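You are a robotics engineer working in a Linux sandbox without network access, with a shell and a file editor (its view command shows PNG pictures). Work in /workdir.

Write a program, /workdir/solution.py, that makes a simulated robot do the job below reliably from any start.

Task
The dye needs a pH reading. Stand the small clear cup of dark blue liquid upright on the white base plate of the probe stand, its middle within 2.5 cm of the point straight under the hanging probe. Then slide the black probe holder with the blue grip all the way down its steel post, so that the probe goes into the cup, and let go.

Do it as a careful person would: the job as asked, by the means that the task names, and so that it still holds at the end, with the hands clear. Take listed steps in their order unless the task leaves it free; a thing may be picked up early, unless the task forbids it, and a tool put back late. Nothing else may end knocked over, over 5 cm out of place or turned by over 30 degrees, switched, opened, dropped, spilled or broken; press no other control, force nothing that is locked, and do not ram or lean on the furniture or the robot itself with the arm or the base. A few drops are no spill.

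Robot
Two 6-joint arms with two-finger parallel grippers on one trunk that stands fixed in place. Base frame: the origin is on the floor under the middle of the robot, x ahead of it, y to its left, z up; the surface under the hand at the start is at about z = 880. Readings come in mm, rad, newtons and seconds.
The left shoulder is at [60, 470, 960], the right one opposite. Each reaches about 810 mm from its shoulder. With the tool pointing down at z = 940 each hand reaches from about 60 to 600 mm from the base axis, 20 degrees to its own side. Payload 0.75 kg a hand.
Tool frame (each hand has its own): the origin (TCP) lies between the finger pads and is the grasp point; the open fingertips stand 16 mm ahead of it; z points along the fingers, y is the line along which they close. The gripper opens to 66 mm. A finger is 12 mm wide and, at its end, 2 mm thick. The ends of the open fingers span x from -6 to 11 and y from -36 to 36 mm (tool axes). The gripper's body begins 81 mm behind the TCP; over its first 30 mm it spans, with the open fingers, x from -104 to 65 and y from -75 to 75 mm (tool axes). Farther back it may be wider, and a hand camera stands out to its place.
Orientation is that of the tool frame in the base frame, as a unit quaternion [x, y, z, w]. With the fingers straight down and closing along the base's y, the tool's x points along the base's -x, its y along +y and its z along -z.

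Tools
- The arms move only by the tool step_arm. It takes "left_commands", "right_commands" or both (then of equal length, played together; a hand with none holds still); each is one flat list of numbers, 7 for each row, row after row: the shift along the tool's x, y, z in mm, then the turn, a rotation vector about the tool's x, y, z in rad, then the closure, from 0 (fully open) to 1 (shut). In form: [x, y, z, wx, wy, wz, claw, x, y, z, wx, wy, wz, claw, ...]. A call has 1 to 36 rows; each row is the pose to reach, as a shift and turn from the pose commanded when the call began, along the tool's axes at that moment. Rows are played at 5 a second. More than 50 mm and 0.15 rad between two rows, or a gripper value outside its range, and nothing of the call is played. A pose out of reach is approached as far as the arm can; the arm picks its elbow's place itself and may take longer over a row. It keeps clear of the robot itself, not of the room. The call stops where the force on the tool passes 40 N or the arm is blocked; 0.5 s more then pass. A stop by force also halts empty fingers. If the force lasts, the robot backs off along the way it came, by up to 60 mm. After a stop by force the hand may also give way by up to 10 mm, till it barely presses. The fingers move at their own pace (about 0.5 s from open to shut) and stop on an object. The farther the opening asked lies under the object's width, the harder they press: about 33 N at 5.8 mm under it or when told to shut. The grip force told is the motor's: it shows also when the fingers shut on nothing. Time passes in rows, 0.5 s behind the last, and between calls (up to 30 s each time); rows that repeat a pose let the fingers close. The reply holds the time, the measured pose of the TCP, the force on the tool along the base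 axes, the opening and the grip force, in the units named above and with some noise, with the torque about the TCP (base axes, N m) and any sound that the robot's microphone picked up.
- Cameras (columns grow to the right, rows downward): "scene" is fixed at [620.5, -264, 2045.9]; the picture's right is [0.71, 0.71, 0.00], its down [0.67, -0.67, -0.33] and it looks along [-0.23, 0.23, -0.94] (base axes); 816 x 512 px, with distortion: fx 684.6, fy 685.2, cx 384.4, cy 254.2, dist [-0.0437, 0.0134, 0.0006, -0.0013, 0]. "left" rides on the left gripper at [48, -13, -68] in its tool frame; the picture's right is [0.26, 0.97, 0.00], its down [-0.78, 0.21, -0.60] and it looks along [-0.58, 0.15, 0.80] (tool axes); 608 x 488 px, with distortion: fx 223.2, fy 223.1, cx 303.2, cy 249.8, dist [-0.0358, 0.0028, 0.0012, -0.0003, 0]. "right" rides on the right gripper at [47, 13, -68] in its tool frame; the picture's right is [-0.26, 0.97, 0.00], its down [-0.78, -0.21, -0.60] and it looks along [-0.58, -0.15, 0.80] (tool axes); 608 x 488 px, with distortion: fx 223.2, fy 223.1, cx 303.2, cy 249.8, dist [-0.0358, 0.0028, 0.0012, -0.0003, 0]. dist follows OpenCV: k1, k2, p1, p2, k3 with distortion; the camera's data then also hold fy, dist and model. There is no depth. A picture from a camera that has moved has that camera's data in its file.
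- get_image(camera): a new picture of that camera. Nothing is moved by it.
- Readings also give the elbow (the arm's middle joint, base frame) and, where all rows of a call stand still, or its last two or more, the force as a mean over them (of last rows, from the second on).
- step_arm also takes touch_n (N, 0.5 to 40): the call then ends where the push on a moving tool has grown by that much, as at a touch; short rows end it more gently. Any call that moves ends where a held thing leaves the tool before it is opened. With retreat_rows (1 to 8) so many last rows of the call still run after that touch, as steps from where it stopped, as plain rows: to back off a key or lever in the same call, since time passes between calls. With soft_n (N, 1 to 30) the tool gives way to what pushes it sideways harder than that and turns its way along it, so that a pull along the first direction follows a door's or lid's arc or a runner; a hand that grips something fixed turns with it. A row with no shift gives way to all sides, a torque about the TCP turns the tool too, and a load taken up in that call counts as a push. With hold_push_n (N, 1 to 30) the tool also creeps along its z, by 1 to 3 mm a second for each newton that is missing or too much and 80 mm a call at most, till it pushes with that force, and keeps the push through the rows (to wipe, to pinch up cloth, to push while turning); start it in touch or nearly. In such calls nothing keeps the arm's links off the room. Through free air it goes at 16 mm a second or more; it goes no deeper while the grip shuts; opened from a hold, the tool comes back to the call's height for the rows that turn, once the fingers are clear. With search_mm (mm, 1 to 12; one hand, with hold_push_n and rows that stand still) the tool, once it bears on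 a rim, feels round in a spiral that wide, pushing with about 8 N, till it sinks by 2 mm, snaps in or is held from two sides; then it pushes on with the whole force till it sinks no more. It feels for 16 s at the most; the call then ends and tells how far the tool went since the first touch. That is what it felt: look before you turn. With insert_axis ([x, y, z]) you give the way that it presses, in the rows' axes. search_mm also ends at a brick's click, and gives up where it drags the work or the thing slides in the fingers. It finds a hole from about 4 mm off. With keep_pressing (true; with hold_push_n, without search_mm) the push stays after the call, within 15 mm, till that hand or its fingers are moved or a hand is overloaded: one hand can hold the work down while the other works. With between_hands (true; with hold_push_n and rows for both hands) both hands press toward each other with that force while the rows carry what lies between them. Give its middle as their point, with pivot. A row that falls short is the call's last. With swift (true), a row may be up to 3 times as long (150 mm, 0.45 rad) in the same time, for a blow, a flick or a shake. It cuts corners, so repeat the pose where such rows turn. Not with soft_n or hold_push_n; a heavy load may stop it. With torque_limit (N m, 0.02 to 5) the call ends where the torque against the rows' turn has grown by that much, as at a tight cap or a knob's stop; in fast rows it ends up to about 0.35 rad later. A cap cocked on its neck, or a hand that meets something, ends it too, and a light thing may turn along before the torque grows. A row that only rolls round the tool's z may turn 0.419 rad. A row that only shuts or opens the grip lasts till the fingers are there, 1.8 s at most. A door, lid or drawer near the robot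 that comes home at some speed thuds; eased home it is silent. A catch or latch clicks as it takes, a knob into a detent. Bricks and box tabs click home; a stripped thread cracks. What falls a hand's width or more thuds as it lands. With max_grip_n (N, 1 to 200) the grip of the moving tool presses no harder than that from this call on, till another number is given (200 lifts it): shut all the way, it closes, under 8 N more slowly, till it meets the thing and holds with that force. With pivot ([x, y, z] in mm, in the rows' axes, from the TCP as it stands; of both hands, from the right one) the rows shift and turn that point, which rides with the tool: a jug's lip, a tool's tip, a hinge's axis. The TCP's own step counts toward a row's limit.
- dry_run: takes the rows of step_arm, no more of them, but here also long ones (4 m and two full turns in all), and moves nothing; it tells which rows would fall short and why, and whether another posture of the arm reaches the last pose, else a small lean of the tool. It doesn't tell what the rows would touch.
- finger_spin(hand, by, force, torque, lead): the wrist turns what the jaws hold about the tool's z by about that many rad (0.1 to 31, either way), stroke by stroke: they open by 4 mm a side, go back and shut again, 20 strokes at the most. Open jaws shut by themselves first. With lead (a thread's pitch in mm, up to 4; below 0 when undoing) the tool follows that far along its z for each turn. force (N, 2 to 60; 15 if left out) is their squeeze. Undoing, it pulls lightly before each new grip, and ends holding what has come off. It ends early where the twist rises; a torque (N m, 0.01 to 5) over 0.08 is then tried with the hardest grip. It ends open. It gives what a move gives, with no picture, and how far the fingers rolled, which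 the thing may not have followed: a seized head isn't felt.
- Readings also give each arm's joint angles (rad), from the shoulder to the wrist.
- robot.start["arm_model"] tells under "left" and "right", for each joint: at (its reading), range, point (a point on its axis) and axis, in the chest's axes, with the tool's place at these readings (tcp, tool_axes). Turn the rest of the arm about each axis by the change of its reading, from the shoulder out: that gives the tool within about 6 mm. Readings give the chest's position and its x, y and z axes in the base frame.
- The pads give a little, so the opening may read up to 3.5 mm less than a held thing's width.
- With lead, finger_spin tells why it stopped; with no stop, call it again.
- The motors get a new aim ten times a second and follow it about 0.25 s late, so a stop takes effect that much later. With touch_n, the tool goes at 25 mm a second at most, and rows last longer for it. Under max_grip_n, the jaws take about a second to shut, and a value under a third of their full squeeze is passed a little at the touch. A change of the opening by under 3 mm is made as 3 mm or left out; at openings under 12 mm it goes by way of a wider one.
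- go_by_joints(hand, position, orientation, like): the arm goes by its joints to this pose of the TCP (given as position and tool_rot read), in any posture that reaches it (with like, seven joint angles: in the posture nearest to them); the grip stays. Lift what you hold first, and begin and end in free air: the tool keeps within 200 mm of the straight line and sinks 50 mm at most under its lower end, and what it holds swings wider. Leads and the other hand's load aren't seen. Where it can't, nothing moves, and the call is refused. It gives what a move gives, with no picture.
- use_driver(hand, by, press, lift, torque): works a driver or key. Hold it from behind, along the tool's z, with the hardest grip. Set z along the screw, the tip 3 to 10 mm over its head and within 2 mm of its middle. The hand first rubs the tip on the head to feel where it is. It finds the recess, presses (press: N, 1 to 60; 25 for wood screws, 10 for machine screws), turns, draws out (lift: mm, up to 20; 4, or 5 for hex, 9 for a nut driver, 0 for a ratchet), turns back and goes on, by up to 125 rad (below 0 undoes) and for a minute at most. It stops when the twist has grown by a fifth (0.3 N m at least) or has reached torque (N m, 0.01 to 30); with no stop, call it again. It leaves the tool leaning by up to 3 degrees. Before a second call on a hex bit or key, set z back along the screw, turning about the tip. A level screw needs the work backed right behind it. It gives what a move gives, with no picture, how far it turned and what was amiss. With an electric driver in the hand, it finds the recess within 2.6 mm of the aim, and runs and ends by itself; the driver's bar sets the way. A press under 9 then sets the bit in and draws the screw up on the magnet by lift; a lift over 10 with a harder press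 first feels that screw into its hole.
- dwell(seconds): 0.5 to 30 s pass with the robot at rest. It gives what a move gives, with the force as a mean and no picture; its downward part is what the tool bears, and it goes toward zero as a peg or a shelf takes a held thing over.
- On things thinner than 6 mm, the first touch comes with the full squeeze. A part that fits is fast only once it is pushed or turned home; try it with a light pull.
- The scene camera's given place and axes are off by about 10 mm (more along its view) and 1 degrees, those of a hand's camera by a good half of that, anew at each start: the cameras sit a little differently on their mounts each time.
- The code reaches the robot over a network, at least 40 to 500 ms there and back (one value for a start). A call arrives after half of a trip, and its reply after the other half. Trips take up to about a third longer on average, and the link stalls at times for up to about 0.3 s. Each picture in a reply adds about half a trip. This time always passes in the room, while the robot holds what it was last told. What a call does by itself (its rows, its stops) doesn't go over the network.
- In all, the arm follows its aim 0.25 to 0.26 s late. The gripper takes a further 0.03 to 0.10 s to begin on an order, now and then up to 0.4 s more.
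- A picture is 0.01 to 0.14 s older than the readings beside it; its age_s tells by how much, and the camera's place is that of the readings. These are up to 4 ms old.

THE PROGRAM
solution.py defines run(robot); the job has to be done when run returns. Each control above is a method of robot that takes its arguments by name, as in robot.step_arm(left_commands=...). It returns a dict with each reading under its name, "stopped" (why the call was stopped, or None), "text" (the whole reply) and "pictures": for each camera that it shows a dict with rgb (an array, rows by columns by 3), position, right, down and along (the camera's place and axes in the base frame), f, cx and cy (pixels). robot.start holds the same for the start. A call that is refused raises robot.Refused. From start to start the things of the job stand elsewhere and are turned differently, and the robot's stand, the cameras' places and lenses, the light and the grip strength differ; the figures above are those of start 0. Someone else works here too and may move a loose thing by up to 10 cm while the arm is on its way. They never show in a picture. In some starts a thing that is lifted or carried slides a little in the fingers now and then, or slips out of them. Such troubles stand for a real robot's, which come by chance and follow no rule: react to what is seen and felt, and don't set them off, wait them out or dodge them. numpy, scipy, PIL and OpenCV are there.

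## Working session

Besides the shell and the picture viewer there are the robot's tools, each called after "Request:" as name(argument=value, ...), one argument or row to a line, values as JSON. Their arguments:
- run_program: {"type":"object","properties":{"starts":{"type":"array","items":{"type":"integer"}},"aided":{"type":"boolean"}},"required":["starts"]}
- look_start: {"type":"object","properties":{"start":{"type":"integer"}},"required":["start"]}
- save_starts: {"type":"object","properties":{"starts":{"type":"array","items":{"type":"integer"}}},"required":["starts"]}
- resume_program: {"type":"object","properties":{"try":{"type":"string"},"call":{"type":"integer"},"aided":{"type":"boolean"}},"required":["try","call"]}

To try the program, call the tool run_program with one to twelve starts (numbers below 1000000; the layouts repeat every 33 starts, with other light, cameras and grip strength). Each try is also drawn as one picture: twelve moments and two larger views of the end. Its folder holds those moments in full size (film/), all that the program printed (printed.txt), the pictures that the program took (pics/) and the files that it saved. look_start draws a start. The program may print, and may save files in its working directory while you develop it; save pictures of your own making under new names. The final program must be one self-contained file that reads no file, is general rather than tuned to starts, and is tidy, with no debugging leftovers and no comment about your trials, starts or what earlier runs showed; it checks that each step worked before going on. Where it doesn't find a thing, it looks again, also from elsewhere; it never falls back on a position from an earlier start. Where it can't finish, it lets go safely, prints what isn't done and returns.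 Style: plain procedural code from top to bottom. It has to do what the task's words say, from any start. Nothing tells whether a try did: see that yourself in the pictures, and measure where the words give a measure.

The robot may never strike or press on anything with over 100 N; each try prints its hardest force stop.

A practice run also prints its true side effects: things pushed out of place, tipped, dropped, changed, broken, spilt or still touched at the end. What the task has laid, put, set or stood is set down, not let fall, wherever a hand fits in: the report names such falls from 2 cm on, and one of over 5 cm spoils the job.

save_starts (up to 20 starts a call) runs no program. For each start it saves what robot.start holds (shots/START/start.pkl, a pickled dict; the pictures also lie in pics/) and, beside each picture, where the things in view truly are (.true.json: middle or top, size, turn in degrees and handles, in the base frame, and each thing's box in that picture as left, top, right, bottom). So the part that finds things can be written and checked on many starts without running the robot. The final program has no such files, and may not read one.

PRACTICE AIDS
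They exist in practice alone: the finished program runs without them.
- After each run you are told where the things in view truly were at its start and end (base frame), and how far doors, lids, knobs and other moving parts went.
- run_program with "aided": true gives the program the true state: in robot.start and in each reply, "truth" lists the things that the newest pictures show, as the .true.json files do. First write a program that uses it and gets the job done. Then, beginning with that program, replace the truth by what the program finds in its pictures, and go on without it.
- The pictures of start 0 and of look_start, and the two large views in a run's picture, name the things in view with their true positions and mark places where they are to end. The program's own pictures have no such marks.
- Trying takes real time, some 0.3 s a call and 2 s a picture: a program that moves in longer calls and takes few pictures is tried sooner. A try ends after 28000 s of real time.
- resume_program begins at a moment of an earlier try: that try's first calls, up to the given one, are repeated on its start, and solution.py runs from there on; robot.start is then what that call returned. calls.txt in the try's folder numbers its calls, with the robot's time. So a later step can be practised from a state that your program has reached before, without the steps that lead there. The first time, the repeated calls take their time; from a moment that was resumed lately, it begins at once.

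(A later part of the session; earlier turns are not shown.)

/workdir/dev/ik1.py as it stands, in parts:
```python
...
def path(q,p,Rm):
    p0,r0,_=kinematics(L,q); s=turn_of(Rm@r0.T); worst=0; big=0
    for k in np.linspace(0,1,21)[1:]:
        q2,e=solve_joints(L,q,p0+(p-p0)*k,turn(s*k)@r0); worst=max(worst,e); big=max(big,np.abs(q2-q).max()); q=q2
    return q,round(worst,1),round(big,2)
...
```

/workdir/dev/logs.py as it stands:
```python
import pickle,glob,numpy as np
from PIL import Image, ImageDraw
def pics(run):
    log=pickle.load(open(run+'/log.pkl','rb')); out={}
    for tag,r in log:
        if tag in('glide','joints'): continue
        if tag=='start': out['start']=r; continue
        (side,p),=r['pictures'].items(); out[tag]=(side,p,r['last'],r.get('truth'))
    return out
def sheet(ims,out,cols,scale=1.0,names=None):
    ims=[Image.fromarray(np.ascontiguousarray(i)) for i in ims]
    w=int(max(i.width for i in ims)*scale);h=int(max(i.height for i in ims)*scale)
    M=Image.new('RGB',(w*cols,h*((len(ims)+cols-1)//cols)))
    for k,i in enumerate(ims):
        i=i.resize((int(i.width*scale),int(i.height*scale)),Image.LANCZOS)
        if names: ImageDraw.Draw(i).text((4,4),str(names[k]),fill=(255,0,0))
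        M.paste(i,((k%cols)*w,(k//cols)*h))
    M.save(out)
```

View /workdir/pics/a.png

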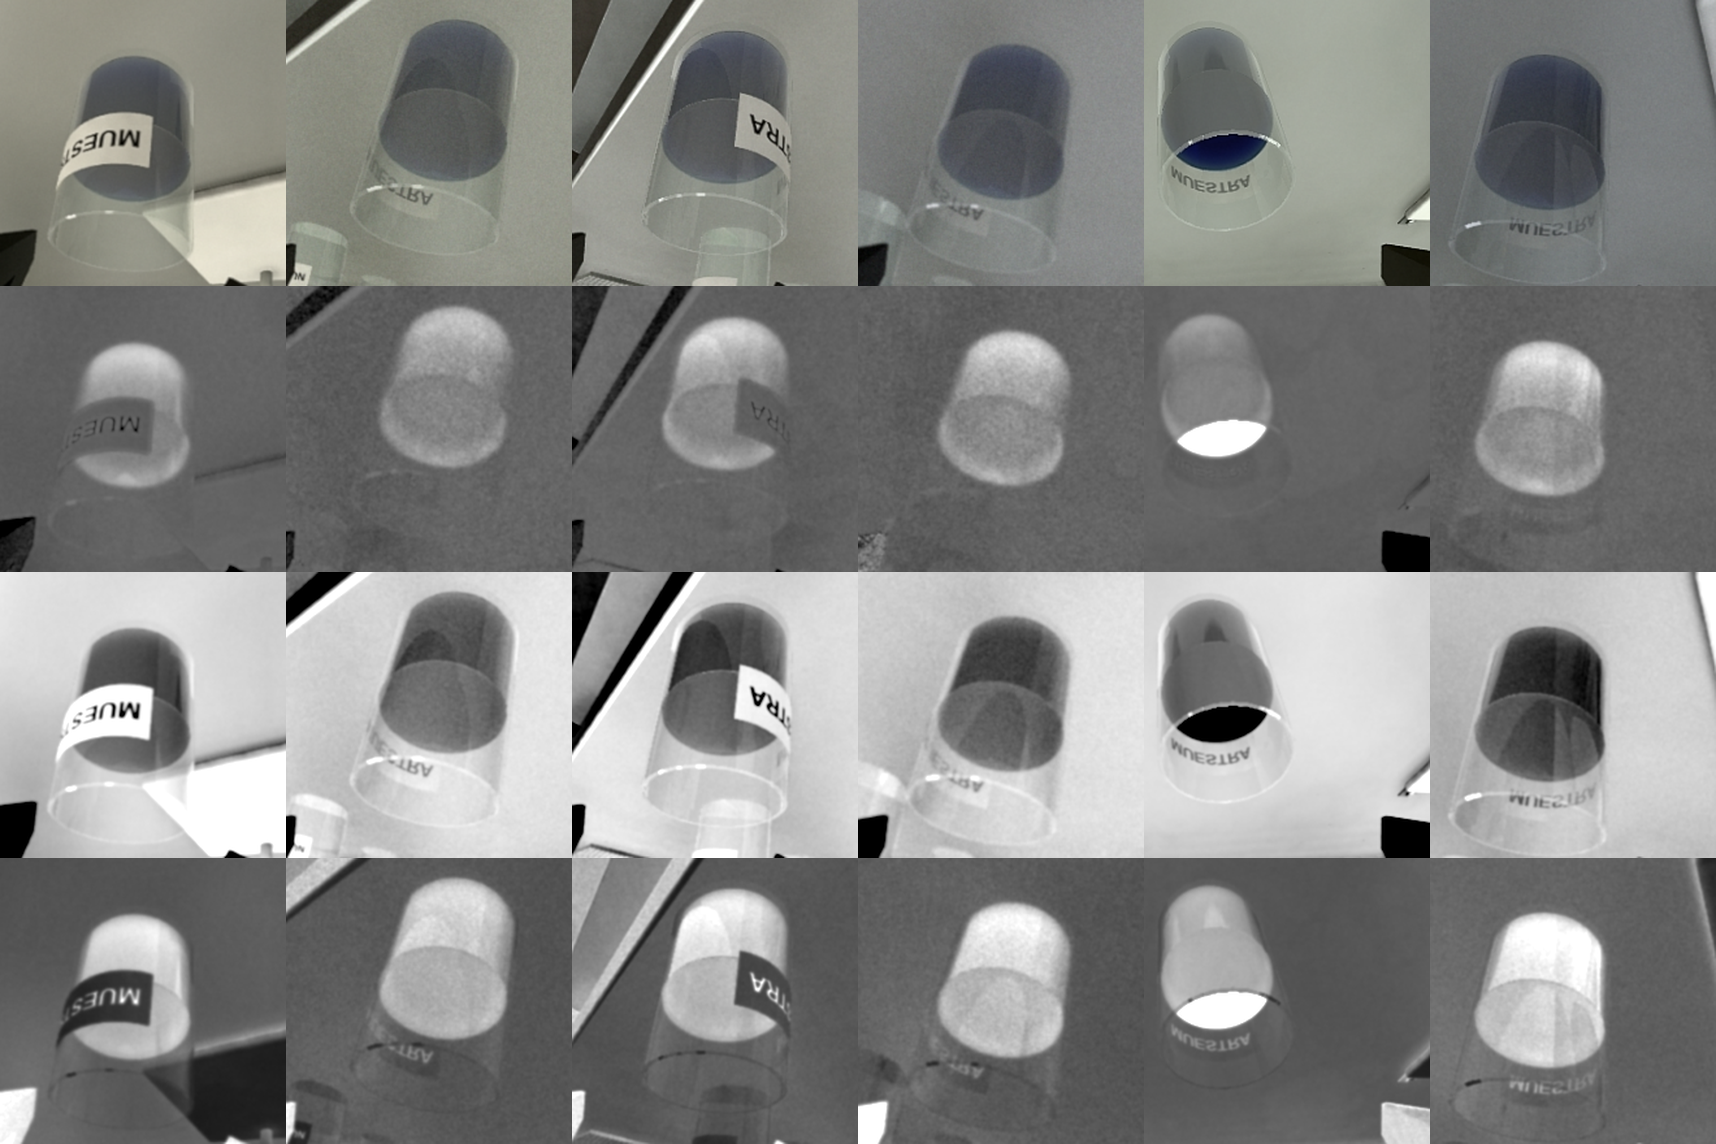

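```bash
cd /workdir; cat > dev/vision.py <<'E'
import numpy as np
import cv2
from scipy.optimize import least_squares
from scipy.spatial.transform import Rotation

DEG = np.pi / 180
RANDOM = np.random.default_rng(0)

def turn(vector):
    return Rotation.from_rotvec(vector).as_matrix()

BLUE, CYAN, BRIGHT = np.array([[-0.5, -0.5, 1.0], [-1.0, 0.5, 0.5], [0.5, 0.5, 0.0]])

def box(xs, ys, zs):
    return np.array([[x, y, z] for x in xs for y in ys for z in zs], float)

def barrel(bottom, top):
    a = np.linspace(0, 2 * np.pi, 48, endpoint=False)
    return np.vstack([np.column_stack([r * np.cos(a), r * np.sin(a), np.full(48, z)]) for r, z in (bottom, top)])

def part(corners, count, *cues, open_end=None):
    return {'corners': corners, 'count': count, 'cues': np.array([cues[0], cues[-1]]), 'open_end': open_end}

CUP = [part(barrel((30.0, 2), (32.0, 38)), 60, BLUE / 0.05, -BRIGHT / 0.12)]
PLATE = [part(box((-70, 150), (-80, 80), (-10, 0)), 70, BRIGHT / 0.15)]

def holder(drop):
    down = [0, 0, drop]
    return [part(box((30, 50), (-75, -15), (283, 297)) - down, 36, BLUE / 0.2),
            part(box((-15, 125), (-15, 15), (279, 301)) - down, 24, -BRIGHT / 0.4),
            part(barrel((6, 138), (6, 279)) - down, 24, CYAN / 0.1)]

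def finger(side):
    return part(np.array([[9.1, 33, 16.4], [-1, 33, 16.1], [14.5, 44.8, -10], [-9.9, 35.3, -10]]) * [1, side, 1], 40, -BRIGHT / 0.3, open_end=-9)

FINGERS = [finger(1), finger(-1)]

def make_view(picture, tcp=None, mount=np.zeros(3), mask=True):
    rgb = cv2.GaussianBlur(picture['rgb'].astype(np.float32), (0, 0), 0.8)
    rgb /= np.median(rgb[rgb.min(axis=2) > 60], axis=0)
    labels = cv2.connectedComponents(np.pad((rgb.max(axis=2) < 0.33) & mask, 1, constant_values=1).astype(np.uint8))[1]
    hidden = cv2.dilate((labels == labels[0, 0]).astype(np.uint8), np.ones((5, 5)))[1:-1, 1:-1]
    u, _, v = np.linalg.svd(np.column_stack([picture['right'], picture['down'], picture['along']]))
    centre = np.array(picture['position'], float) + mount
    return {'image': np.dstack([rgb, 1 - hidden]).astype(np.float32), 'centre': centre, 'axes': u @ v,
            'pivot': centre if tcp is None else tcp, 'lens': picture}

def project(view, states, points):
    states = np.atleast_2d(states)
    world = points @ turn(states[:, 3:6]).transpose(0, 2, 1) + states[:, None, :3]
    seen = ((world - view['pivot']) @ turn(states[:, 6:]) + view['pivot'] - view['centre']) @ view['axes']
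    x, y = np.moveaxis(np.clip(seen[..., :2] / np.maximum(seen[..., 2:], 1), -2.5, 2.5), -1, 0)
    lens = view['lens']
    k1, k2, p1, p2, k3 = lens['dist']
    r = x * x + y * y
    scale = 1 + r * (k1 + r * (k2 + r * k3))
    return np.stack([lens['f'] * (x * scale + 2 * p1 * x * y + p2 * (r + 2 * x * x)) + lens['cx'],
                     lens['fy'] * (y * scale + 2 * p2 * x * y + p1 * (r + 2 * y * y)) + lens['cy']], axis=-1)

def outline(view, state, parts):
    points, normals, cues = [], [], []
    for one in parts:
        pixels = project(view, state, one['corners'])[0]
        ring = cv2.convexHull(pixels.astype(np.float32), returnPoints=False).ravel()
        ring = np.r_[ring, ring[0]]
        run = np.r_[0, np.cumsum(np.linalg.norm(np.diff(pixels[ring], axis=0), axis=1))]
        at = (np.arange(one['count']) + 0.5) / one['count'] * run[-1]
        here, there = (np.column_stack([np.interp(s, run, c) for c in one['corners'][ring].T]) for s in (at, at + 0.01))
        along = project(view, state, there)[0] - project(view, state, here)[0]
        along /= np.linalg.norm(along, axis=1, keepdims=True) + 1e-12
        keep = here[:, 2] > (one['open_end'] or -np.inf)
        points.append(here[keep])
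        normals.append(along[keep, ::-1] * [1, -1])
        cues.append(np.tile(one['cues'], (keep.sum(), 1, 1)))
    return np.vstack(points), np.vstack(normals), np.vstack(cues)

def contrast(view, pixels, normals, cues, gap):
    inner, outer = (cv2.remap(view['image'], (pixels + s * normals).astype(np.float32), None, cv2.INTER_LINEAR) for s in (-gap, gap))
    clear = inner[..., 3] * outer[..., 3] > 0.99
    return np.einsum('hnc,nkc->khn', (inner - outer)[..., :3], cues) * clear, clear

def support(view, states, edge, gap):
    points, normals, cues = edge
    steps, _ = contrast(view, project(view, states, points), normals, cues, gap)
    return np.tanh(steps.min(axis=0)).mean(axis=1)

def snap(view, parts, state, belief, reaches=(8, 5, 3, 2.5)):
    mean, root = belief
    for reach in reaches:
        points, normals, cues = outline(view, state, parts)
        pixels = project(view, state, points)[0]
        offsets = np.arange(-reach, reach + 0.1, 0.25)
        steps, _ = contrast(view, pixels + offsets[:, None, None] * normals, normals, cues, 1.0)
        strength = steps.mean(axis=0) * (1 - 0.3 * (offsets[:, None] / reach) ** 2)
        best = strength.argmax(axis=0)
        weight = np.tanh(np.maximum(strength.max(axis=0), 0)) * (best > 0) * (best < len(offsets) - 1)
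        found = pixels + offsets[best, None] * normals
        soft = reach / 4

        def misfit(z):
            miss = ((project(view, mean + root @ z, points)[0] - found) * normals).sum(axis=1)
            return np.r_[np.sqrt(20 / len(points)) * weight * miss / (1 + (miss / soft) ** 2) ** 0.25, z]

        fit = least_squares(misfit, np.linalg.pinv(root) @ (state - mean), x_scale='jac', diff_step=None, max_nfev=20)
        state = mean + root @ fit.x
    points, normals, cues = outline(view, state, parts)
    steps, clear = contrast(view, project(view, state, points), normals, cues, 2.5)
    score = np.tanh(steps.min(axis=0)).mean()
    return {'state': state, 'root': root @ np.linalg.cholesky(np.linalg.inv(fit.jac.T @ fit.jac)), 'score': score,
            'seen': clear.mean(), 'match': score / max(clear.mean(), 0.05)}

def search(view, parts, belief, count=3000, gaps=(8, 6, 4)):
    mean, root = belief
    best = np.zeros((1, 9))
    for k, gap in enumerate(gaps):
        trials = best[RANDOM.integers(len(best), size=count)] + RANDOM.normal(size=(count, 9)) * 1.3 * 0.3 ** k
        edge = outline(view, mean + root @ best[0], parts)
        scores = support(view, mean + trials @ root.T, edge, gap) - 0.002 * (trials ** 2).sum(axis=1)
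        best = trials[np.argsort(-scores)[:20]]
    return mean + root @ best[0], scores.max()

def locate(view, parts, belief):
    return snap(view, parts, search(view, parts, belief)[0], belief)

def belief_of(place, spread, yaw=0.0, turned=(0, 0, 0), skew=np.zeros(3), skewed=0.0):
    return np.r_[place, 0, 0, yaw, skew], np.diag(np.r_[np.broadcast_to(spread, 3), np.array(turned) * DEG, [skewed * DEG] * 3])
E
cat > dev/t1.py <<'E'
import sys,time; sys.path.insert(0,'dev')
from logs import *; from vision import *
np.set_printoptions(suppress=True,precision=1,linewidth=200)
def P_of(r,side): return np.array(r[side+'_position'],float), Rotation.from_quat(r[side+'_tool_rot']).as_matrix()
def draw(pic,view,state,parts,im=None,col=(255,0,0)):
    im=pic['rgb'].copy() if im is None else im
    p,n,c=outline(view,state,parts)
    for u in project(view,state,p)[0]: cv2.circle(im,tuple(int(round(a*16)) for a in u),10,col,-1,cv2.LINE_AA,4)
    return im
def calib(pic,r,side):
    p,R=P_of(r,side); v=make_view(pic,p,mask=False)
    b=(np.r_[p,Rotation.from_matrix(R).as_rotvec(),0,0,0],np.diag([6,6,6,0,0,0,0,0,0.]))
    f=locate(v,FINGERS,b); return R.T@(p-f['state'][:3]),f,v
if __name__=='__main__':
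  runs=sorted(glob.glob('runs/011_*')); ims=[]
  for run in runs:
    P=pics(run); out=[]
    for tag in ('cup1','cup2','cup3','stand1','stand2'):
        side,pic,r,_=P[tag]; t=time.time(); m,f,v=calib(pic,r,side); out.append(f"{side[0]}{m} {f['match']:.2f}")
        if tag=='cup1': ims.append(draw(pic,v,f['state'],FINGERS)[130:330,100:500])
    m,f,v=calib(P['start']['pictures']['left'],P['start'],'left')
    print(run[-7:],*out,'start',m,round(f['match'],2),round(time.time()-t,2))
  sheet(ims,'pics/a.png',4)
E
python3 dev/t1.py
```

```text
_start1 l[-1.5 -5.  -3.9] 0.98 l[-1.1 -5.5 -3. ] 0.98 l[-1.4 -5.5 -3.2] 0.98 l[-1.7 -5.7 -2.9] 0.99 l[-1.6 -5.8 -2.5] 0.98 start [-2.5 -6.2 -3.5] 0.99 0.25
start15 l[2.6 1.7 3.3] 0.99 l[2.3 0.9 2.3] 0.98 l[3.2 0.9 3.9] 0.99 l[ 1.7 -0.2  3.9] 0.99 l[ 1.9 -0.2  4.4] 0.99 start [ 0.8 -0.1  2.8] 0.98 0.31
_start2 l[-0.4  1.   3.1] 0.99 l[-0.7  0.9  1.8] 0.98 l[-2.   1.4  2.2] 0.99 l[-2.  1.  3.] 0.99 l[-1.6  2.1  2.5] 0.98 start [-1.6  2.5  3.2] 0.99 0.3
start20 l[ 4.2 -0.4 -5.3] 0.98 l[ 3.9 -1.7 -4.7] 0.98 l[ 2.7 -1.1 -5. ] 0.98 l[ 4.5 -1.1 -5.2] 0.99 l[ 3.7  0.1 -5.9] 0.99 start [ 4.5  0.5 -4.4] 0.97 0.33
start21 l[-0.5 -4.5  7.5] 0.93 l[-0.7 -5.   7.3] 0.98 l[-1.  -5.1  7.5] 0.98 l[-1.8 -6.4  7.8] 0.97 l[-2.1 -6.2  7.4] 0.97 start [-2.  -6.3  7. ] 0.95 0.39
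start23 r[ 2.1 -5.5 10.5] 0.99 r[ 0.3 -5.4 11. ] 0.99 r[ 0.9 -5.2 10.6] 0.98 l[-0.6  9.  -2.3] 0.96 l[-1.   8.  -2.5] 0.97 start [-0.9  8.5 -2.1] 0.95 0.37
start28 r[ 4.  -0.5  2.7] 0.96 r[4.1 0.4 3.6] 0.96 r[4.1 0.  3.3] 0.95 l[ 3.6  0.4 -7.1] 0.98 l[ 2.2 -0.8 -6.5] 0.97 start [ 3.3  0.2 -6.8] 0.97 0.31
_start3 l[-0.5  4.7  4. ] 0.95 l[-1.1  4.4  5.1] 0.95 l[-0.7  4.7  3.7] 0.97 l[-0.9  5.   5.4] 0.94 l[-1.6  5.4  4.5] 0.97 start [-0.7  5.4  6.1] 0.97 0.32
start32 l[-0.8  2.8  6.4] 0.99 l[-0.3  2.3  7.1] 0.99 l[-1.4  2.5  6.7] 0.99 l[-1.9  2.6  7.6] 0.99 l[-1.8  3.   7.2] 0.99 start [-2.   2.9  7.6] 0.99 0.27
_start4 r[ 0.7 -3.1 -3.1] 0.95 r[ 1.  -2.7 -2.4] 0.95 r[ 0.6 -2.7 -2.7] 0.95 l[ 0.3 -4.8  7.5] 1.00 l[ 0.1 -4.4  7.5] 0.99 start [ 0.6 -4.4  7. ] 0.95 0.28
_start7 l[ 2.4 -5.  -4.5] 0.99 l[ 2.2 -5.4 -6.7] 0.99 l[ 2.5 -4.7 -7. ] 0.99 l[ 2.4 -4.8 -6.5] 0.99 l[ 2.1 -3.8 -6.7] 0.97 start [ 3.1 -3.3 -4.8] 0.95 0.29
_start9 l[-7.4 -8.7  6.1] 0.94 l[-7.7 -8.7  6. ] 0.95 l[-7.3 -8.9  5.3] 0.97 l[ -6.9 -10.3   5.6] 0.94 l[ -7.3 -10.2   4.9] 0.96 start [ -6.9 -10.3   4.4] 0.92 0.34
```

View /workdir/pics/a.png

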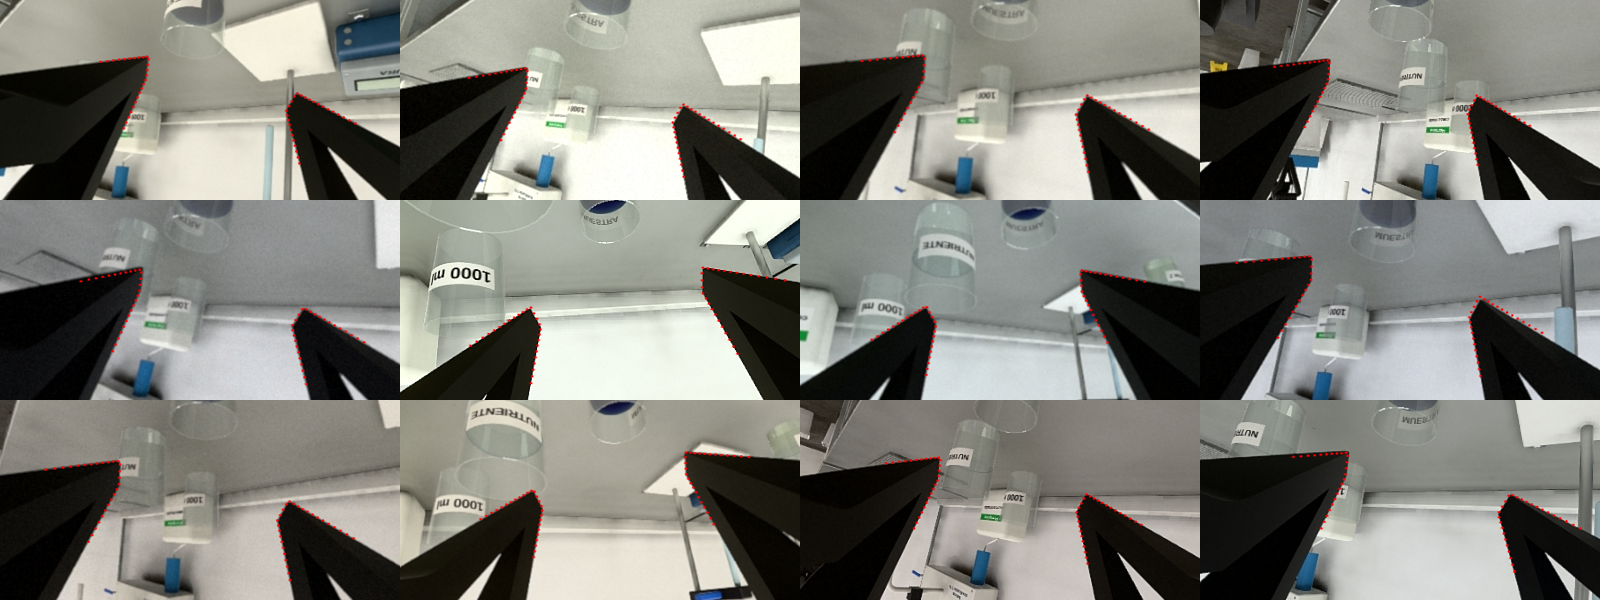

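```bash
cd /workdir; cat > dev/t2.py <<'E'
from t1 import *
for run in sorted(glob.glob('runs/011_*'))[:5]:
    P=pics(run); out=[]
    p,R=P_of(P['start'],'left'); pic=P['start']['pictures']['left']; out.append(R.T@(pic['position']-p)); A0=R.T@make_view(pic)['axes']
    an=[]
    for tag in ('cup1','cup2','cup3','stand1','stand2','gate','stand3','grip1','grip2','grip3'):
        side,pic,r,_=P[tag]; p,R=P_of(r,side); out.append((pic['position']-p)-R@out[0]); an.append(np.degrees(Rotation.from_matrix(A0.T@R.T@make_view(pic)['axes']).magnitude()))
    print(*out); print(np.round(an,2).tolist())
print({k:v for k,v in pic.items() if k!='rgb'})
E
python3 dev/t2.py; head -20 runs/011_start1/calls.txt
```

```text
[ 48.9 -14.  -67.4] [-0.2 -1.5  0.3] [-0.1 -0.7  1.3] [-0.  -0.6  1.1] [-0.1 -0.5  0.9] [-0.2 -0.3  1.3] [-0.7 -0.1  2.1] [-0.8  0.4  0.7] [-1.9 -0.  -1.8] [-2.3 -0.2 -0.6] [-2.   0.5 -2.2]
[0.12, 0.21, 0.2, 0.07, 0.09, 0.11, 0.18, 0.08, 0.18, 0.19]
[ 49.8 -13.5 -67.6] [-0.8 -1.7  1.5] [ 0.  -1.6  0.9] [-0.3 -1.3  2.5] [-0.2 -0.1  1.5] [-0.6 -0.   1.9] [-0.3 -0.6  1.2] [-1.4  0.2  1.8] [-2.4  1.6 -1.5] [-2.7  1.7 -0.9] [-2.6  1.4 -1.8]
[0.34, 0.28, 0.21, 0.25, 0.28, 0.13, 0.22, 0.32, 0.22, 0.28]
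[ 47.1 -14.7 -67.5] [ 1.7 -0.1  0.6] [ 2.4 -0.5 -0.3] [ 1.1 -0.1 -1. ] [ 0.4  1.2 -0.5] [ 0.8  0.2 -0.6] [ 0.9 -0.3  0.3] [ 0.3  0.4 -0.7] [ 0.3 -2.5 -2.2] [ 0.5 -1.9 -2.6] [ 0.3 -2.4 -2.7]
[0.13, 0.15, 0.21, 0.25, 0.1, 0.19, 0.16, 0.19, 0.16, 0.07]
[ 45.6 -13.  -67.5] [ 1.4  0.2 -1.2] [ 1.9  1.2 -0.8] [ 1.2  1.5 -1.6] [ 0.9  0.9 -0.9] [ 0.6  0.6 -1.8] [ 0.4 -0.2 -1.1] [ 0.7  0.7 -2.6] [ 1.5 -2.3 -0.9] [ 1.4 -2.  -0.6] [ 1.3 -2.3 -1. ]
[0.26, 0.26, 0.09, 0.41, 0.19, 0.28, 0.18, 0.18, 0.2, 0.13]
[ 49.3 -13.5 -67.6] [-0.6 -1.7  0.9] [-0.9 -1.2  1.5] [-0.7 -1.   1. ] [-0.7  0.2  1.4] [-0.9  0.3  1. ] [-0.5 -0.5  1. ] [-1.2  0.2  1.6] [-2.2  0.7 -1.2] [-2.3  0.9 -0.7] [-2.4  0.7 -1.3]
[0.26, 0.11, 0.13, 0.09, 0.15, 0.04, 0.11, 0.06, 0.12, 0.14]
{'position': array([ 385.4,  118.5, 1078.6]), 'right': array([ 0. , -0.3, -1. ]), 'down': array([-0.6,  0.8, -0.2]), 'along': array([ 0.8,  0.6, -0.1]), 'f': 223.2, 'cx': 303.2, 'cy': 249.8, 'fy': 223.1, 'dist': array([-0.,  0.,  0., -0.,  0.]), 'model': 'radial', 'age_s': 0.024}
1 3.2 s step_arm
2 3.4 s get_image
3 4.8 s step_arm
4 5.6 s step_arm
5 5.8 s get_image
6 7.0 s step_arm
7 7.8 s step_arm
8 8.0 s get_image
9 9.5 s step_arm
10 11.6 s step_arm
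11 11.7 s get_image
12 13.1 s step_arm
13 14.0 s step_arm
14 14.1 s get_image
15 16.1 s step_arm
16 17.5 s step_arm
17 18.4 s step_arm
18 19.4 s step_arm
19 19.6 s get_image
20 21.5 s step_arm
```

```bash
cd /workdir; python3 - <<'E'
s=open('dev/vision.py').read()
s=s.replace("def make_view(picture, tcp=None, mount=np.zeros(3), mask=True):","def make_view(picture, tcp=None, centre=None, mask=True):")
s=s.replace("centre = np.array(picture['position'], float) + mount","centre = np.array(picture['position'] if centre is None else centre, float)")
open('dev/vision.py','w').write(s)
s=open('dev/t1.py').read()
s=s.replace("return R.T@(p-f['state'][:3]),f,v","return R.T@(v['centre']-f['state'][:3]),f,v")
s=s.replace("if __name__","""def hand_view(P,tag,mounts={}):
    side,pic,r,_=P[tag]; key=(id(P),side)
    if key not in mounts: mounts[key]=calib(pic,r,side)[0]; KEEP.append(P)
    p,R=P_of(r,side); return make_view(pic,p,p+R@mounts[key]),pic,p,R
KEEP=[]
if __name__""")
open('dev/t1.py','w').write(s)
E
cat > dev/t3.py <<'E'
from t1 import *
runs=sorted(glob.glob('runs/011_*')); ims={}
for run in runs:
    P=pics(run); T={t['name']:t for t in P['start']['truth']}; G=np.array(T['pH meter stand']['top']); out=[]
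    for tag in ('stand1','stand2','gate','stand3','grip1','grip2','grip3'):
        v,pic,p,R=hand_view(P,tag); parts=PLATE+holder(0)
        f=locate(v,parts,belief_of(G,15,skewed=3.5)); s=f['state']
        out.append(f"  {tag} {s[:3]-G} skew {np.degrees(s[6:])} tool {np.degrees(R.T@s[6:])} {f['match']:.2f} {f['seen']:.2f}")
        ims.setdefault(tag,[]).append(draw(pic,v,s,parts))
    if run in runs[:7]: print(run); print('\n'.join(out))
    else: print(run,[o[-9:] for o in out])
sheet([ims[t][i] for t in ('stand2','gate','grip1') for i in (0,4,5,6)],'pics/a.png',4,0.72)
E
python3 dev/t3.py
```

```text
runs/011_start1
  stand1 [ -2.1 -11.7  14.2] skew [3.7 0.3 0.6] tool [-2.9  1.   2.2] 0.82 0.93
  stand2 [ -4.8 -13.9   3.1] skew [3.9 2.8 0.3] tool [-2.5  3.4  2.3] 0.79 0.90
  gate [  1.3 -12.5  -0.7] skew [4.  1.5 0.3] tool [-2.6  2.2  2.6] 0.76 0.42
  stand3 [ -9.2 -12.   10.8] skew [3.8 0.8 1.7] tool [-3.1  2.   2. ] 0.80 0.73
  grip1 [-8.6  7.5  9.7] skew [ 3.1  1.3 -2.7] tool [-1.2  2.7  3.1] 0.86 0.68
  grip2 [-11.6   7.    6.1] skew [ 2.8  1.4 -2.5] tool [-1.4  2.5  2.8] 0.79 0.58
  grip3 [-11.5   2.9  12.2] skew [ 3.1  2.6 -2. ] tool [-2.6  2.   3.1] 0.86 0.55
runs/011_start15
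  stand1 [ 0.9 -1.3  2. ] skew [-3.4  0.1  3. ] tool [ 0.1 -0.3 -4.6] 0.85 0.93
  stand2 [ 0.  -1.6 -3.7] skew [-3.4  1.2  3.1] tool [ 0.2  0.7 -4.7] 0.84 0.93
  gate [ 3.   2.6 -4.4] skew [-3.3  0.8  3.2] tool [ 0.   0.4 -4.7] 0.88 0.43
  stand3 [ 1.  -2.8  2.2] skew [-3.8  0.9  2. ] tool [ 0.1 -0.5 -4.4] 0.81 0.71
  grip1 [3.8 3.4 4.4] skew [-4.4 -0.7 -0.5] tool [ 0.7  0.5 -4.4] 0.86 0.71
  grip2 [1.6 1.3 1.7] skew [-4.3 -0.4 -1.3] tool [ 0.4  1.2 -4.3] 0.81 0.60
  grip3 [0.6 2.  4.3] skew [-4.5 -0.1 -0.3] tool [ 0.1  0.3 -4.6] 0.84 0.56
runs/011_start2
  stand1 [ 2.1  6.8 -9.1] skew [ 2.3 -2.3 -1.4] tool [-0.8 -1.9  2.8] 0.80 0.89
  stand2 [ 0.7  8.  -8.5] skew [ 2.3 -2.2 -2.4] tool [-0.  -1.8  3.5] 0.81 0.92
  gate [10.1 14.6 -9.3] skew [ 2.7 -3.4 -1.6] tool [-1.1 -3.   3.4] 0.89 0.36
  stand3 [-0.   6.5 -4.2] skew [ 2.2 -3.5 -1.3] tool [-0.4 -2.5  3.5] 0.81 0.69
  grip1 [ 0.1  9.8 -9.4] skew [ 0.8 -3.3 -2.4] tool [3.3 2.3 0.9] 0.81 0.62
  grip2 [ 4.6 10.  -6.7] skew [ 1.9 -3.5 -3.1] tool [3.5 3.1 1.9] 0.77 0.56
  grip3 [ 7.9 19.3 -8.9] skew [ 1.6 -2.8 -3.3] tool [2.8 3.3 1.6] 0.84 0.53
runs/011_start20
  stand1 [6.9 2.6 3.8] skew [ 0.4 -1.4 -0.6] tool [-0.1 -1.4  0.9] 0.85 0.92
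  stand2 [ 1.7  2.2 -3.1] skew [ 0.5  0.1 -0.8] tool [0.2 0.2 0.9] 0.86 0.93
  gate [ 5.4  5.4 -5.9] skew [ 0.6 -0.1 -0.7] tool [0.1 0.  0.9] 0.95 0.38
  stand3 [1.7 1.6 0.4] skew [ 0.5 -1.  -0.4] tool [-0.1 -0.8  0.8] 0.82 0.71
  grip1 [6.4 3.9 3. ] skew [ 1.1 -1.1 -0.4] tool [1.1 0.4 1.1] 0.87 0.69
  grip2 [2.8 1.3 0.8] skew [ 0.8 -0.8 -0.4] tool [0.8 0.4 0.8] 0.80 0.56
  grip3 [4.1 3.3 2.2] skew [ 1.  -0.7 -0.5] tool [0.7 0.5 1. ] 0.85 0.56
runs/011_start21
  stand1 [  2.  -11.2  10.1] skew [-2.2  3.5  3.4] tool [-0.6  3.1 -4.3] 0.88 1.00
  stand2 [ -3.2 -13.7   4. ] skew [-2.1  3.8  4.4] tool [-1.2  3.5 -4.9] 0.86 0.79
  gate [ 3.5 -9.8  5.1] skew [-1.4  3.3  4. ] tool [-1.6  3.1 -4.1] 0.96 0.36
  stand3 [ -2.8 -10.8  11.1] skew [-2.8  3.1  2.7] tool [-0.6  1.9 -4.5] 0.82 0.73
  grip1 [ -7.  -10.   15.9] skew [-2.6  3.   1.3] tool [-2.9 -1.3 -2.6] 0.84 0.75
  grip2 [-10.9 -13.1  11.9] skew [-3.1  3.1  0.3] tool [-3.1 -0.3 -3.2] 0.79 0.61
  grip3 [-11.2 -18.   15.3] skew [-2.6  3.4  3. ] tool [-3.4 -3.  -2.6] 0.81 0.80
runs/011_start23
  stand1 [11.1 15.2 -4. ] skew [-1.4 -3.3 -1.9] tool [ 1.9 -3.6  0.6] 0.81 0.91
  stand2 [11.2 15.4 -9.5] skew [-1.4 -1.8 -2.7] tool [ 2.6 -2.1  1. ] 0.85 0.92
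  gate [20.6 21.  -7. ] skew [-0.8 -3.3 -1.9] tool [ 1.4 -3.4  1.1] 0.96 0.32
  stand3 [ 8.  14.6 -8.8] skew [-1.3 -2.4 -2.5] tool [ 2.5 -2.6  0.9] 0.81 0.68
  grip1 [16.2 -1.6 -6.3] skew [-0.1 -3.2  1.2] tool [ 3.1 -1.2 -0.1] 0.85 0.69
  grip2 [12.9 -6.8 -6.6] skew [-0.4 -2.4  0.7] tool [ 2.4 -0.7 -0.4] 0.79 0.55
  grip3 [ 17.4   2.7 -10.1] skew [ 0.1 -3.5  0.1] tool [ 3.5 -0.1  0. ] 0.85 0.57
runs/011_start28
  stand1 [ 3.1 -6.3  6.3] skew [-0.9  2.   1.4] tool [-0.1  1.9 -1.7] 0.87 1.00
  stand2 [ 3.1 -9.3 -1.2] skew [-1.   3.8  1.6] tool [ 0.1  3.6 -2.2] 0.81 1.00
  gate [ 6.1 -6.6 -0.2] skew [-1.1  2.1  0.9] tool [ 0.3  1.9 -1.6] 0.88 0.51
  stand3 [-1.4 -8.4  6.6] skew [-1.   1.9  1.1] tool [-0.2  1.4 -2. ] 0.82 0.76
  grip1 [-3.6 -8.1 10.3] skew [-0.6  1.5  0.6] tool [-1.5 -0.6 -0.6] 0.86 0.73
  grip2 [-5.9 -8.6  7.3] skew [-0.9  1.4  0.5] tool [-1.4 -0.5 -0.9] 0.82 0.58
  grip3 [ -6.1 -12.1   9.2] skew [-0.6  1.9  1.6] tool [-1.9 -1.6 -0.6] 0.83 0.62
runs/011_start3 ['0.87 1.00', '0.86 0.75', '0.95 0.37', '0.80 0.71', '0.86 0.65', '0.76 0.58', '0.85 0.51']
runs/011_start32 ['0.81 0.92', '0.76 0.92', '0.88 0.36', '0.81 0.69', '0.81 0.62', '0.75 0.53', '0.84 0.54']
runs/011_start4 ['0.83 0.92', '0.79 0.91', '0.92 0.38', '0.81 0.71', '0.85 0.74', '0.80 0.59', '0.83 0.81']
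runs/011_start7 ['0.86 0.92', '0.81 0.92', '0.87 0.40', '0.82 0.71', '0.87 0.75', '0.82 0.58', '0.84 0.81']
runs/011_start9 ['0.88 1.00', '0.85 0.97', '0.95 0.36', '0.82 0.71', '0.84 0.69', '0.81 0.59', '0.87 0.52']
```

View /workdir/pics/a.png

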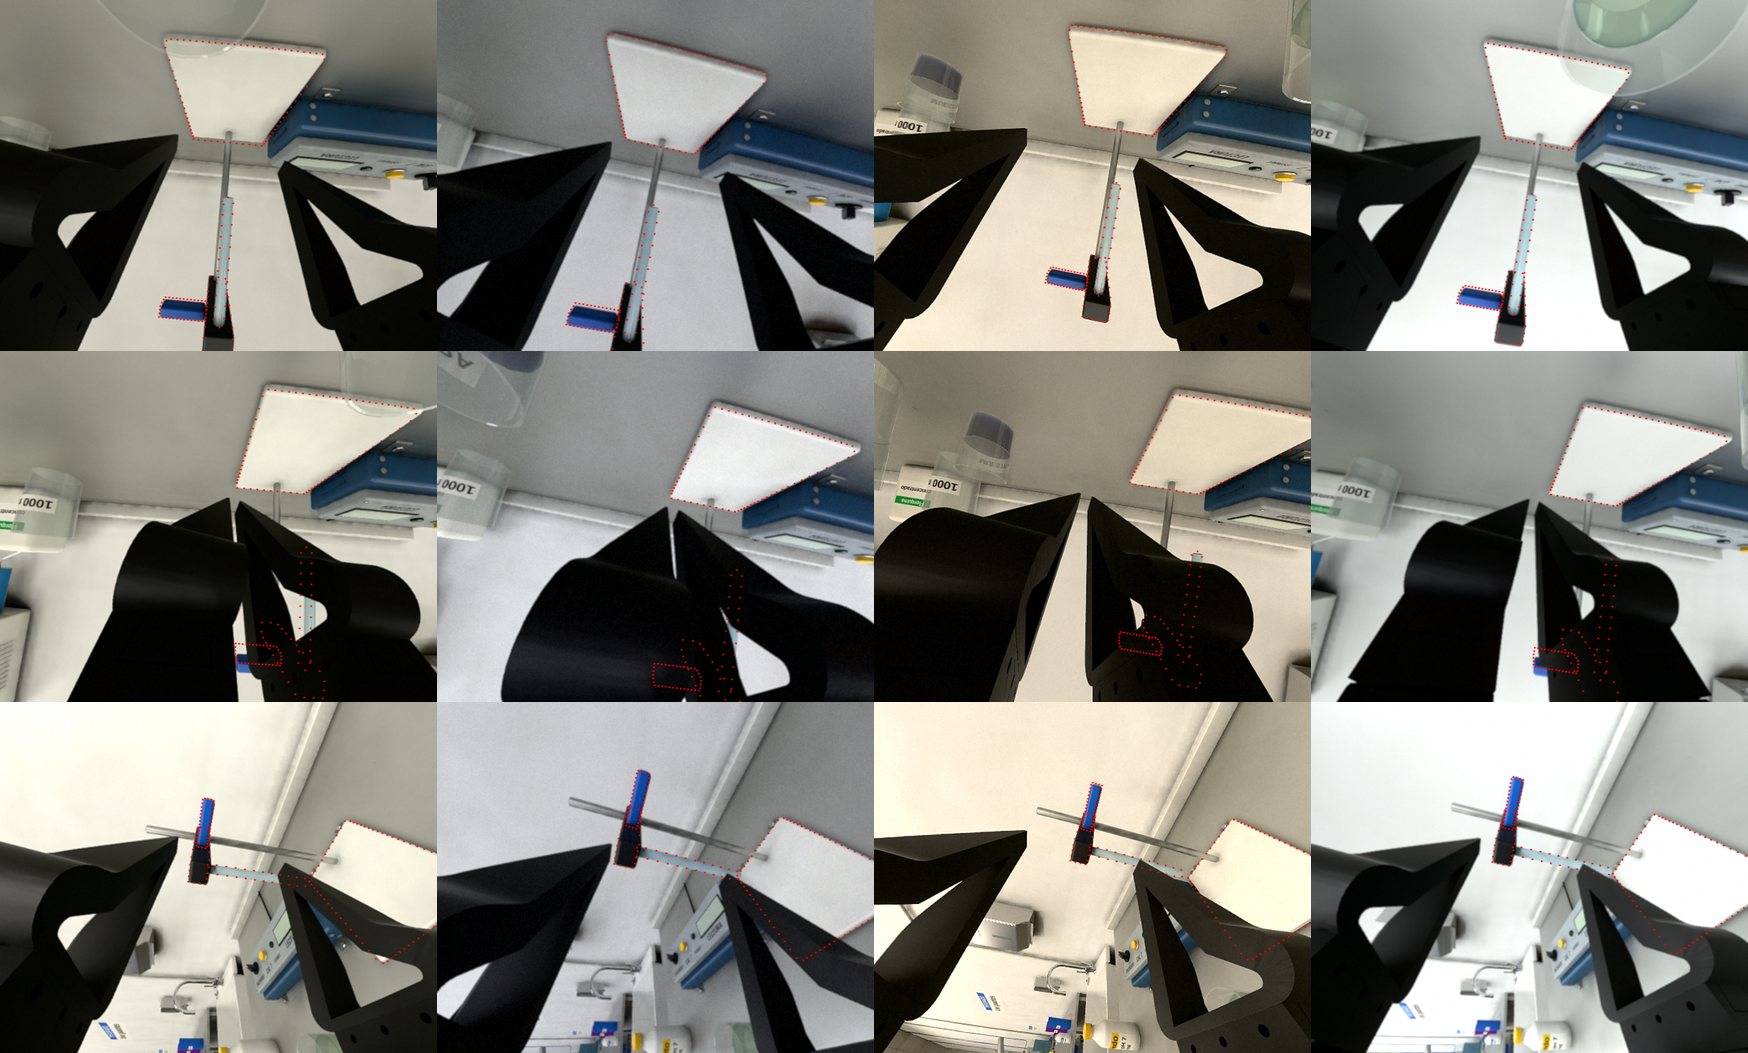

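```bash
cd /workdir; cat > dev/ba2.py <<'E'
from t1 import *
import vision
from scipy.sparse import lil_matrix
def model(d,drop=0):
    dn=[0,0,drop]
    return [part(box(d[0:2],(-d[2],d[2]),(d[3],0)),70,BRIGHT/.15), part(box(d[4:6],d[6:8],d[8:10])-dn,36,BLUE/.2),
            part(box(d[10:12],(-d[12],d[12]),d[13:15])-dn,24,-BRIGHT/.4), part(barrel((d[15],d[16]),(d[15],d[13]))-dn,24,CYAN/.1)]
d0=np.array([-70,150,80,-10, 30,50,-75,-15,283,297, -15,125,15,279,301, 6,138.]); d=d0.copy()
items=[]
for run in sorted(glob.glob('runs/011_*')):
    P=pics(run); T={t['name']:t for t in P['start']['truth']}; G=np.array(T['pH meter stand']['top'])
    for tag in ('stand1','stand2','gate','stand3','grip1','grip2','grip3'):
        v,pic,p,R=hand_view(P,tag); b=belief_of(G,15,skewed=3.5); f=locate(v,model(d),b)
        v['image']=v['image']; items.append(dict(v=v,G=G,b=b,s=f['state'],grp=(run,tag[:4] if tag!='stand3' else 'x') if tag!='gate' else (run,'stan')))
def measure(it,d):
    out=[]
    for k,one in enumerate(model(d)):
        pts,n,c=outline(it['v'],it['s'],[one]); px=project(it['v'],it['s'],pts)[0]; off=np.arange(-3,3.1,.25)
        st=contrast(it['v'],px+off[:,None,None]*n,n,c,1.0)[0].mean(0); b=st.argmax(0); ok=(st.max(0)>0.5)&(b>0)&(b<len(off)-1)
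        lo,hi=one['corners'].min(0),one['corners'].max(0)
        out.append(((pts[ok]-lo)/(hi-lo),(px+off[b,None]*n)[ok],n[ok]))
    return out
def res(it,s,M):
    pts=np.vstack([m['corners'].min(0)+fr*(m['corners'].max(0)-m['corners'].min(0)) for m,(fr,_,_) in zip(M,it['m'])])
    return ((project(it['v'],s,pts)[0]-np.vstack([m[1] for m in it['m']]))*np.vstack([m[2] for m in it['m']])).sum(1)
idx=[0,1,2,6,7,8]; sc=np.r_[1,1,1,DEG,DEG,DEG]; n=len(items); nd=len(d)
for rnd in range(5):
    for it in items: it['m']=measure(it,d)
    for gn in range(3):
        H=np.zeros((nd+6*n,)*2); g=np.zeros(nd+6*n); M=model(d); Ms=[model(d+0.1*np.eye(nd)[j]) for j in range(nd)]; E=[]
        for i,it in enumerate(items):
            r=res(it,it['s'],M); w=0.5/np.sqrt(1+(r/0.6)**2); E+=list(r)
            J=[(res(it,it['s'],m)-r)/0.1 for m in Ms]
            for j,k in zip(idx,sc):
                s=it['s'].copy(); s[j]+=0.05*k; J.append((res(it,s,M)-r)/0.05)
            J=np.array(J).T*w[:,None]; cols=np.r_[np.arange(nd),nd+6*i+np.arange(6)]
            H[np.ix_(cols,cols)]+=J.T@J; g[cols]+=J.T@(r*w)
            c=cols[nd:]; e=(it['s']-it['b'][0])[idx]/sc; W=1/np.r_[9,9,9,2.5,2.5,2.5]**2; H[c,c]+=W; g[c]+=W*e
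            if i and items[i-1]['grp']==it['grp']:
                W=1/np.r_[2,2,1.5,.4,.4,.4]**2/(1 if it['grp'][1]=='stan' else 4); e=(it['s']-items[i-1]['s'])[idx]/sc
                H[c,c]+=W;H[c-6,c-6]+=W;H[c,c-6]-=W;H[c-6,c]-=W;g[c]+=W*e;g[c-6]-=W*e
        H[np.arange(nd),np.arange(nd)]+=1/25; g[:nd]+=(d-d0)/25
        x=-np.linalg.solve(H,g); d=d+x[:nd]
        for i,it in enumerate(items): it['s'][idx]+=x[nd+6*i:nd+6*i+6]*sc
    print(d,np.median(np.abs(E)).round(2).tolist(),len(E))
for it in items[:14]: print(it['grp'],it['s'][:3]-it['G'],np.degrees(it['s'][6:]))
S=np.array([np.r_[it['s'][:3]-it['G'],np.degrees(it['s'][6:])] for it in items]).reshape(-1,7,6); print((S-S[:,:1]).mean(0)); print((S-S[:,:1]).std(0)); print(S[:,0].mean(0),S[:,0].std(0))
E
time python3 dev/ba2.py
```

```text
[-69.6 149.4  78.7  -6.5  32.   48.2 -73.6 -16.9 284.5 297.8 -14.1 125.7  15.1 279.3 302.4   5.8 139.7] 0.26 7612
[-70.2 149.2  78.7  -5.7  31.9  47.6 -73.6 -17.2 284.6 297.9 -14.1 125.3  15.  279.4 302.6   5.8 139.8] 0.27 8119
[-70.4 149.2  78.8  -5.3  32.   47.6 -73.5 -17.2 284.7 297.9 -14.1 125.4  15.  279.4 302.6   5.8 139.8] 0.26 8154
[-70.4 149.1  78.8  -5.3  32.   47.6 -73.5 -17.2 284.7 297.9 -14.1 125.2  15.  279.4 302.6   5.8 139.8] 0.26 8156
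[-70.4 149.2  78.8  -5.2  32.   47.6 -73.5 -17.2 284.7 297.9 -14.1 125.3  15.  279.4 302.6   5.8 139.9] 0.26 8143
('runs/011_start1', 'stan') [ -6.4 -12.7   4.8] [4.2 2.2 0.5]
('runs/011_start1', 'stan') [ -7.3 -13.8   4.2] [4.3 2.1 0.6]
('runs/011_start1', 'stan') [ -7.5 -13.3   4. ] [4.6 2.1 0.6]
('runs/011_start1', 'x') [-10.  -12.5   8.3] [4.1 1.2 1.5]
('runs/011_start1', 'grip') [-13.9   5.3   6. ] [ 2.9  2.3 -2.6]
('runs/011_start1', 'grip') [-14.5   4.8   4.1] [ 2.6  2.1 -2.5]
('runs/011_start1', 'grip') [-14.1   1.2   7.9] [ 2.9  3.4 -2. ]
('runs/011_start15', 'stan') [-2.3 -1.5 -1.5] [-3.3  0.7  3.2]
('runs/011_start15', 'stan') [-2.7 -1.6 -2.1] [-3.3  0.5  3.2]
('runs/011_start15', 'stan') [-2.5 -1.3 -1.7] [-3.4  0.6  3.2]
('runs/011_start15', 'x') [-0.5 -1.7 -0.7] [-3.7  1.3  2.3]
('runs/011_start15', 'grip') [-1.3  1.4  0.8] [-4.6  0.2 -0.3]
('runs/011_start15', 'grip') [-1.2  0.9 -0.1] [-4.6  0.1 -0.2]
('runs/011_start15', 'grip') [-1.9  0.5  0.9] [-4.6  0.5 -0.2]
[[ 0.   0.   0.   0.   0.   0. ]
 [-1.4 -0.2 -0.3  0.  -0.1  0. ]
 [-0.7  0.3 -0.2  0.  -0.1 -0. ]
 [-1.3  0.3  0.8  0.  -0.3  0. ]
 [-2.2  1.9  1.3 -0.1 -0.4 -0.8]
 [-2.3  1.4  0.7 -0.2 -0.5 -0.7]
 [-2.2  0.8  0.9 -0.1 -0.2 -0.7]]
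[[ 0.   0.   0.   0.   0.   0. ]
 [ 1.5  1.7  0.6  0.1  0.2  0.2]
 [ 1.8  1.5  0.8  0.2  0.3  0.2]
 [ 1.7  0.7  1.8  0.2  0.5  0.6]
 [ 5.2 11.2  2.7  1.   0.5  2.3]
 [ 5.8 11.1  2.2  1.   0.5  2.2]
 [ 5.8 11.5  2.3  0.9  0.6  2.1]]
[-0.2 -1.7 -0.2  0.1  0.6  0.4] [5.4 8.4 4.9 2.6 2.2 2. ]
real	0m37.552s
user	0m36.959s
sys	0m2.033s
```

```bash
cd /workdir; python3 - <<'E'
s=open('dev/vision.py').read()
s=s.replace("box((-70, 150), (-80, 80), (-10, 0))","box((-70.4, 149.2), (-78.8, 78.8), (-5.3, 0))")
s=s.replace("box((30, 50), (-75, -15), (283, 297))","box((32, 47.6), (-73.5, -17.2), (284.7, 297.9))")
s=s.replace("box((-15, 125), (-15, 15), (279, 301))","box((-14, 125.3), (-15, 15), (279.4, 302.6))")
s=s.replace("barrel((6, 138), (6, 279))","barrel((5.8, 140), (5.8, 279))")
open('dev/vision.py','w').write(s)
E
cat > dev/t4.py <<'E'
from t1 import *
# cup outline residuals where the stand fixes the camera
rows=[];ims=[]
for run in sorted(glob.glob('runs/011_*')):
    P=pics(run); T={t['name']:t for t in P['start']['truth']}; G=np.array(T['pH meter stand']['top']); C=np.array(T['sample cup']['centre']); C[2]=880
    for tag in ('cup1','cup2','cup3','stand1','stand2','gate'):
        v,pic,p,R=hand_view(P,tag); parts=PLATE+holder(0)
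        f=locate(v,parts,belief_of(G,12,skewed=3)); s=f['state'].copy()
        if f['match']<0.7 or f['seen']<0.3: continue
        s[:3]+=C-G; sd=np.sqrt((f['root']**2).sum(1))
        b=(s,np.diag([8,8,8,0,0,0,0,0,0.])); g=locate(v,CUP,b)
        if g['seen']<0.9: continue
        d=g['state'][:3]-s[:3]; los=C-v['centre']; los/=np.linalg.norm(los)
        print(run[-7:],tag,'stand seen %.2f'%f['seen'],'cup match %.2f'%g['match'],'dist %.0f'%np.linalg.norm(C-v['centre']),'diff',d,'along los %.1f'%(d@los))
        u=project(v,s,np.array([[0,0,40.]]))[0,0].astype(int); im=cv2.resize(np.pad(pic['rgb'],((80,80),(80,80),(0,0)))[u[1]:u[1]+160,u[0]:u[0]+160],None,fx=2.5,fy=2.5,interpolation=cv2.INTER_CUBIC)
        pts=np.vstack([outline(v,s,CUP)[0],barrel((35,85),(35,85))[:48]])
        for q in project(v,s,pts)[0]: cv2.circle(im,tuple(int(a*16) for a in (q-u+80.5)*2.5-.5),14,(255,0,0),-1,cv2.LINE_AA,4)
        if f['seen']>0.45: ims.append(im)
sheet(ims[:12],'pics/a.png',4)
E
python3 dev/t4.py
```

```text
_start1 cup1 stand seen 1.00 cup match 0.61 dist 318 diff [-2.  -1.9  0.1] along los -0.3
_start1 cup2 stand seen 1.00 cup match 0.61 dist 252 diff [-2.1 -0.9 -0.1] along los -0.7
_start1 cup3 stand seen 0.66 cup match 0.58 dist 202 diff [-2.2 -0.  -0.3] along los -1.1
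start15 cup1 stand seen 0.47 cup match 0.77 dist 312 diff [-2.3  1.1 -1.2] along los -0.9
start15 cup2 stand seen 0.42 cup match 0.76 dist 243 diff [-3.8  2.4 -1.3] along los -2.3
start21 cup1 stand seen 0.48 cup match 0.83 dist 306 diff [ 0.9  0.1 -4. ] along los 3.1
start23 cup1 stand seen 0.51 cup match 0.77 dist 341 diff [ 1.1 -5.3  0.3] along los -0.9
start23 cup2 stand seen 0.39 cup match 0.76 dist 277 diff [ 1.3 -6.5  0.1] along los -1.0
start23 stand1 stand seen 0.92 cup match 0.73 dist 457 diff [1.9 0.4 2. ] along los -0.1
start23 stand2 stand seen 0.92 cup match 0.78 dist 420 diff [1.2 0.7 2.4] along los -0.8
start23 gate stand seen 0.31 cup match 0.78 dist 343 diff [2.8 0.5 0.2] along los 1.4
start28 cup1 stand seen 0.69 cup match 0.81 dist 354 diff [-5.2  1.3 -2.8] along los 0.0
start28 cup2 stand seen 0.77 cup match 0.79 dist 285 diff [-4.6  0.8 -2.4] along los -0.1
start28 cup3 stand seen 0.51 cup match 0.76 dist 235 diff [-5.3 -0.5 -2.5] along los -0.6
_start3 cup1 stand seen 0.40 cup match 0.81 dist 307 diff [-1.3  0.1  1.5] along los -1.7
_start3 gate stand seen 0.37 cup match 0.76 dist 215 diff [-1.   1.   4.9] along los -4.4
_start4 cup1 stand seen 0.55 cup match 0.63 dist 354 diff [ 2.  -2.7  0.2] along los -0.1
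_start4 cup2 stand seen 0.44 cup match 0.62 dist 289 diff [-0.1 -4.3 -0.3] along los -1.3
_start4 cup3 stand seen 0.44 cup match 0.63 dist 241 diff [-0.4 -3.7 -0.7] along los -0.5
_start9 cup1 stand seen 0.43 cup match 0.78 dist 310 diff [-1.   0.8 -1.5] along los 0.1
_start9 gate stand seen 0.37 cup match 0.76 dist 217 diff [-4.5 -0.7  1.5] along los -3.9
```

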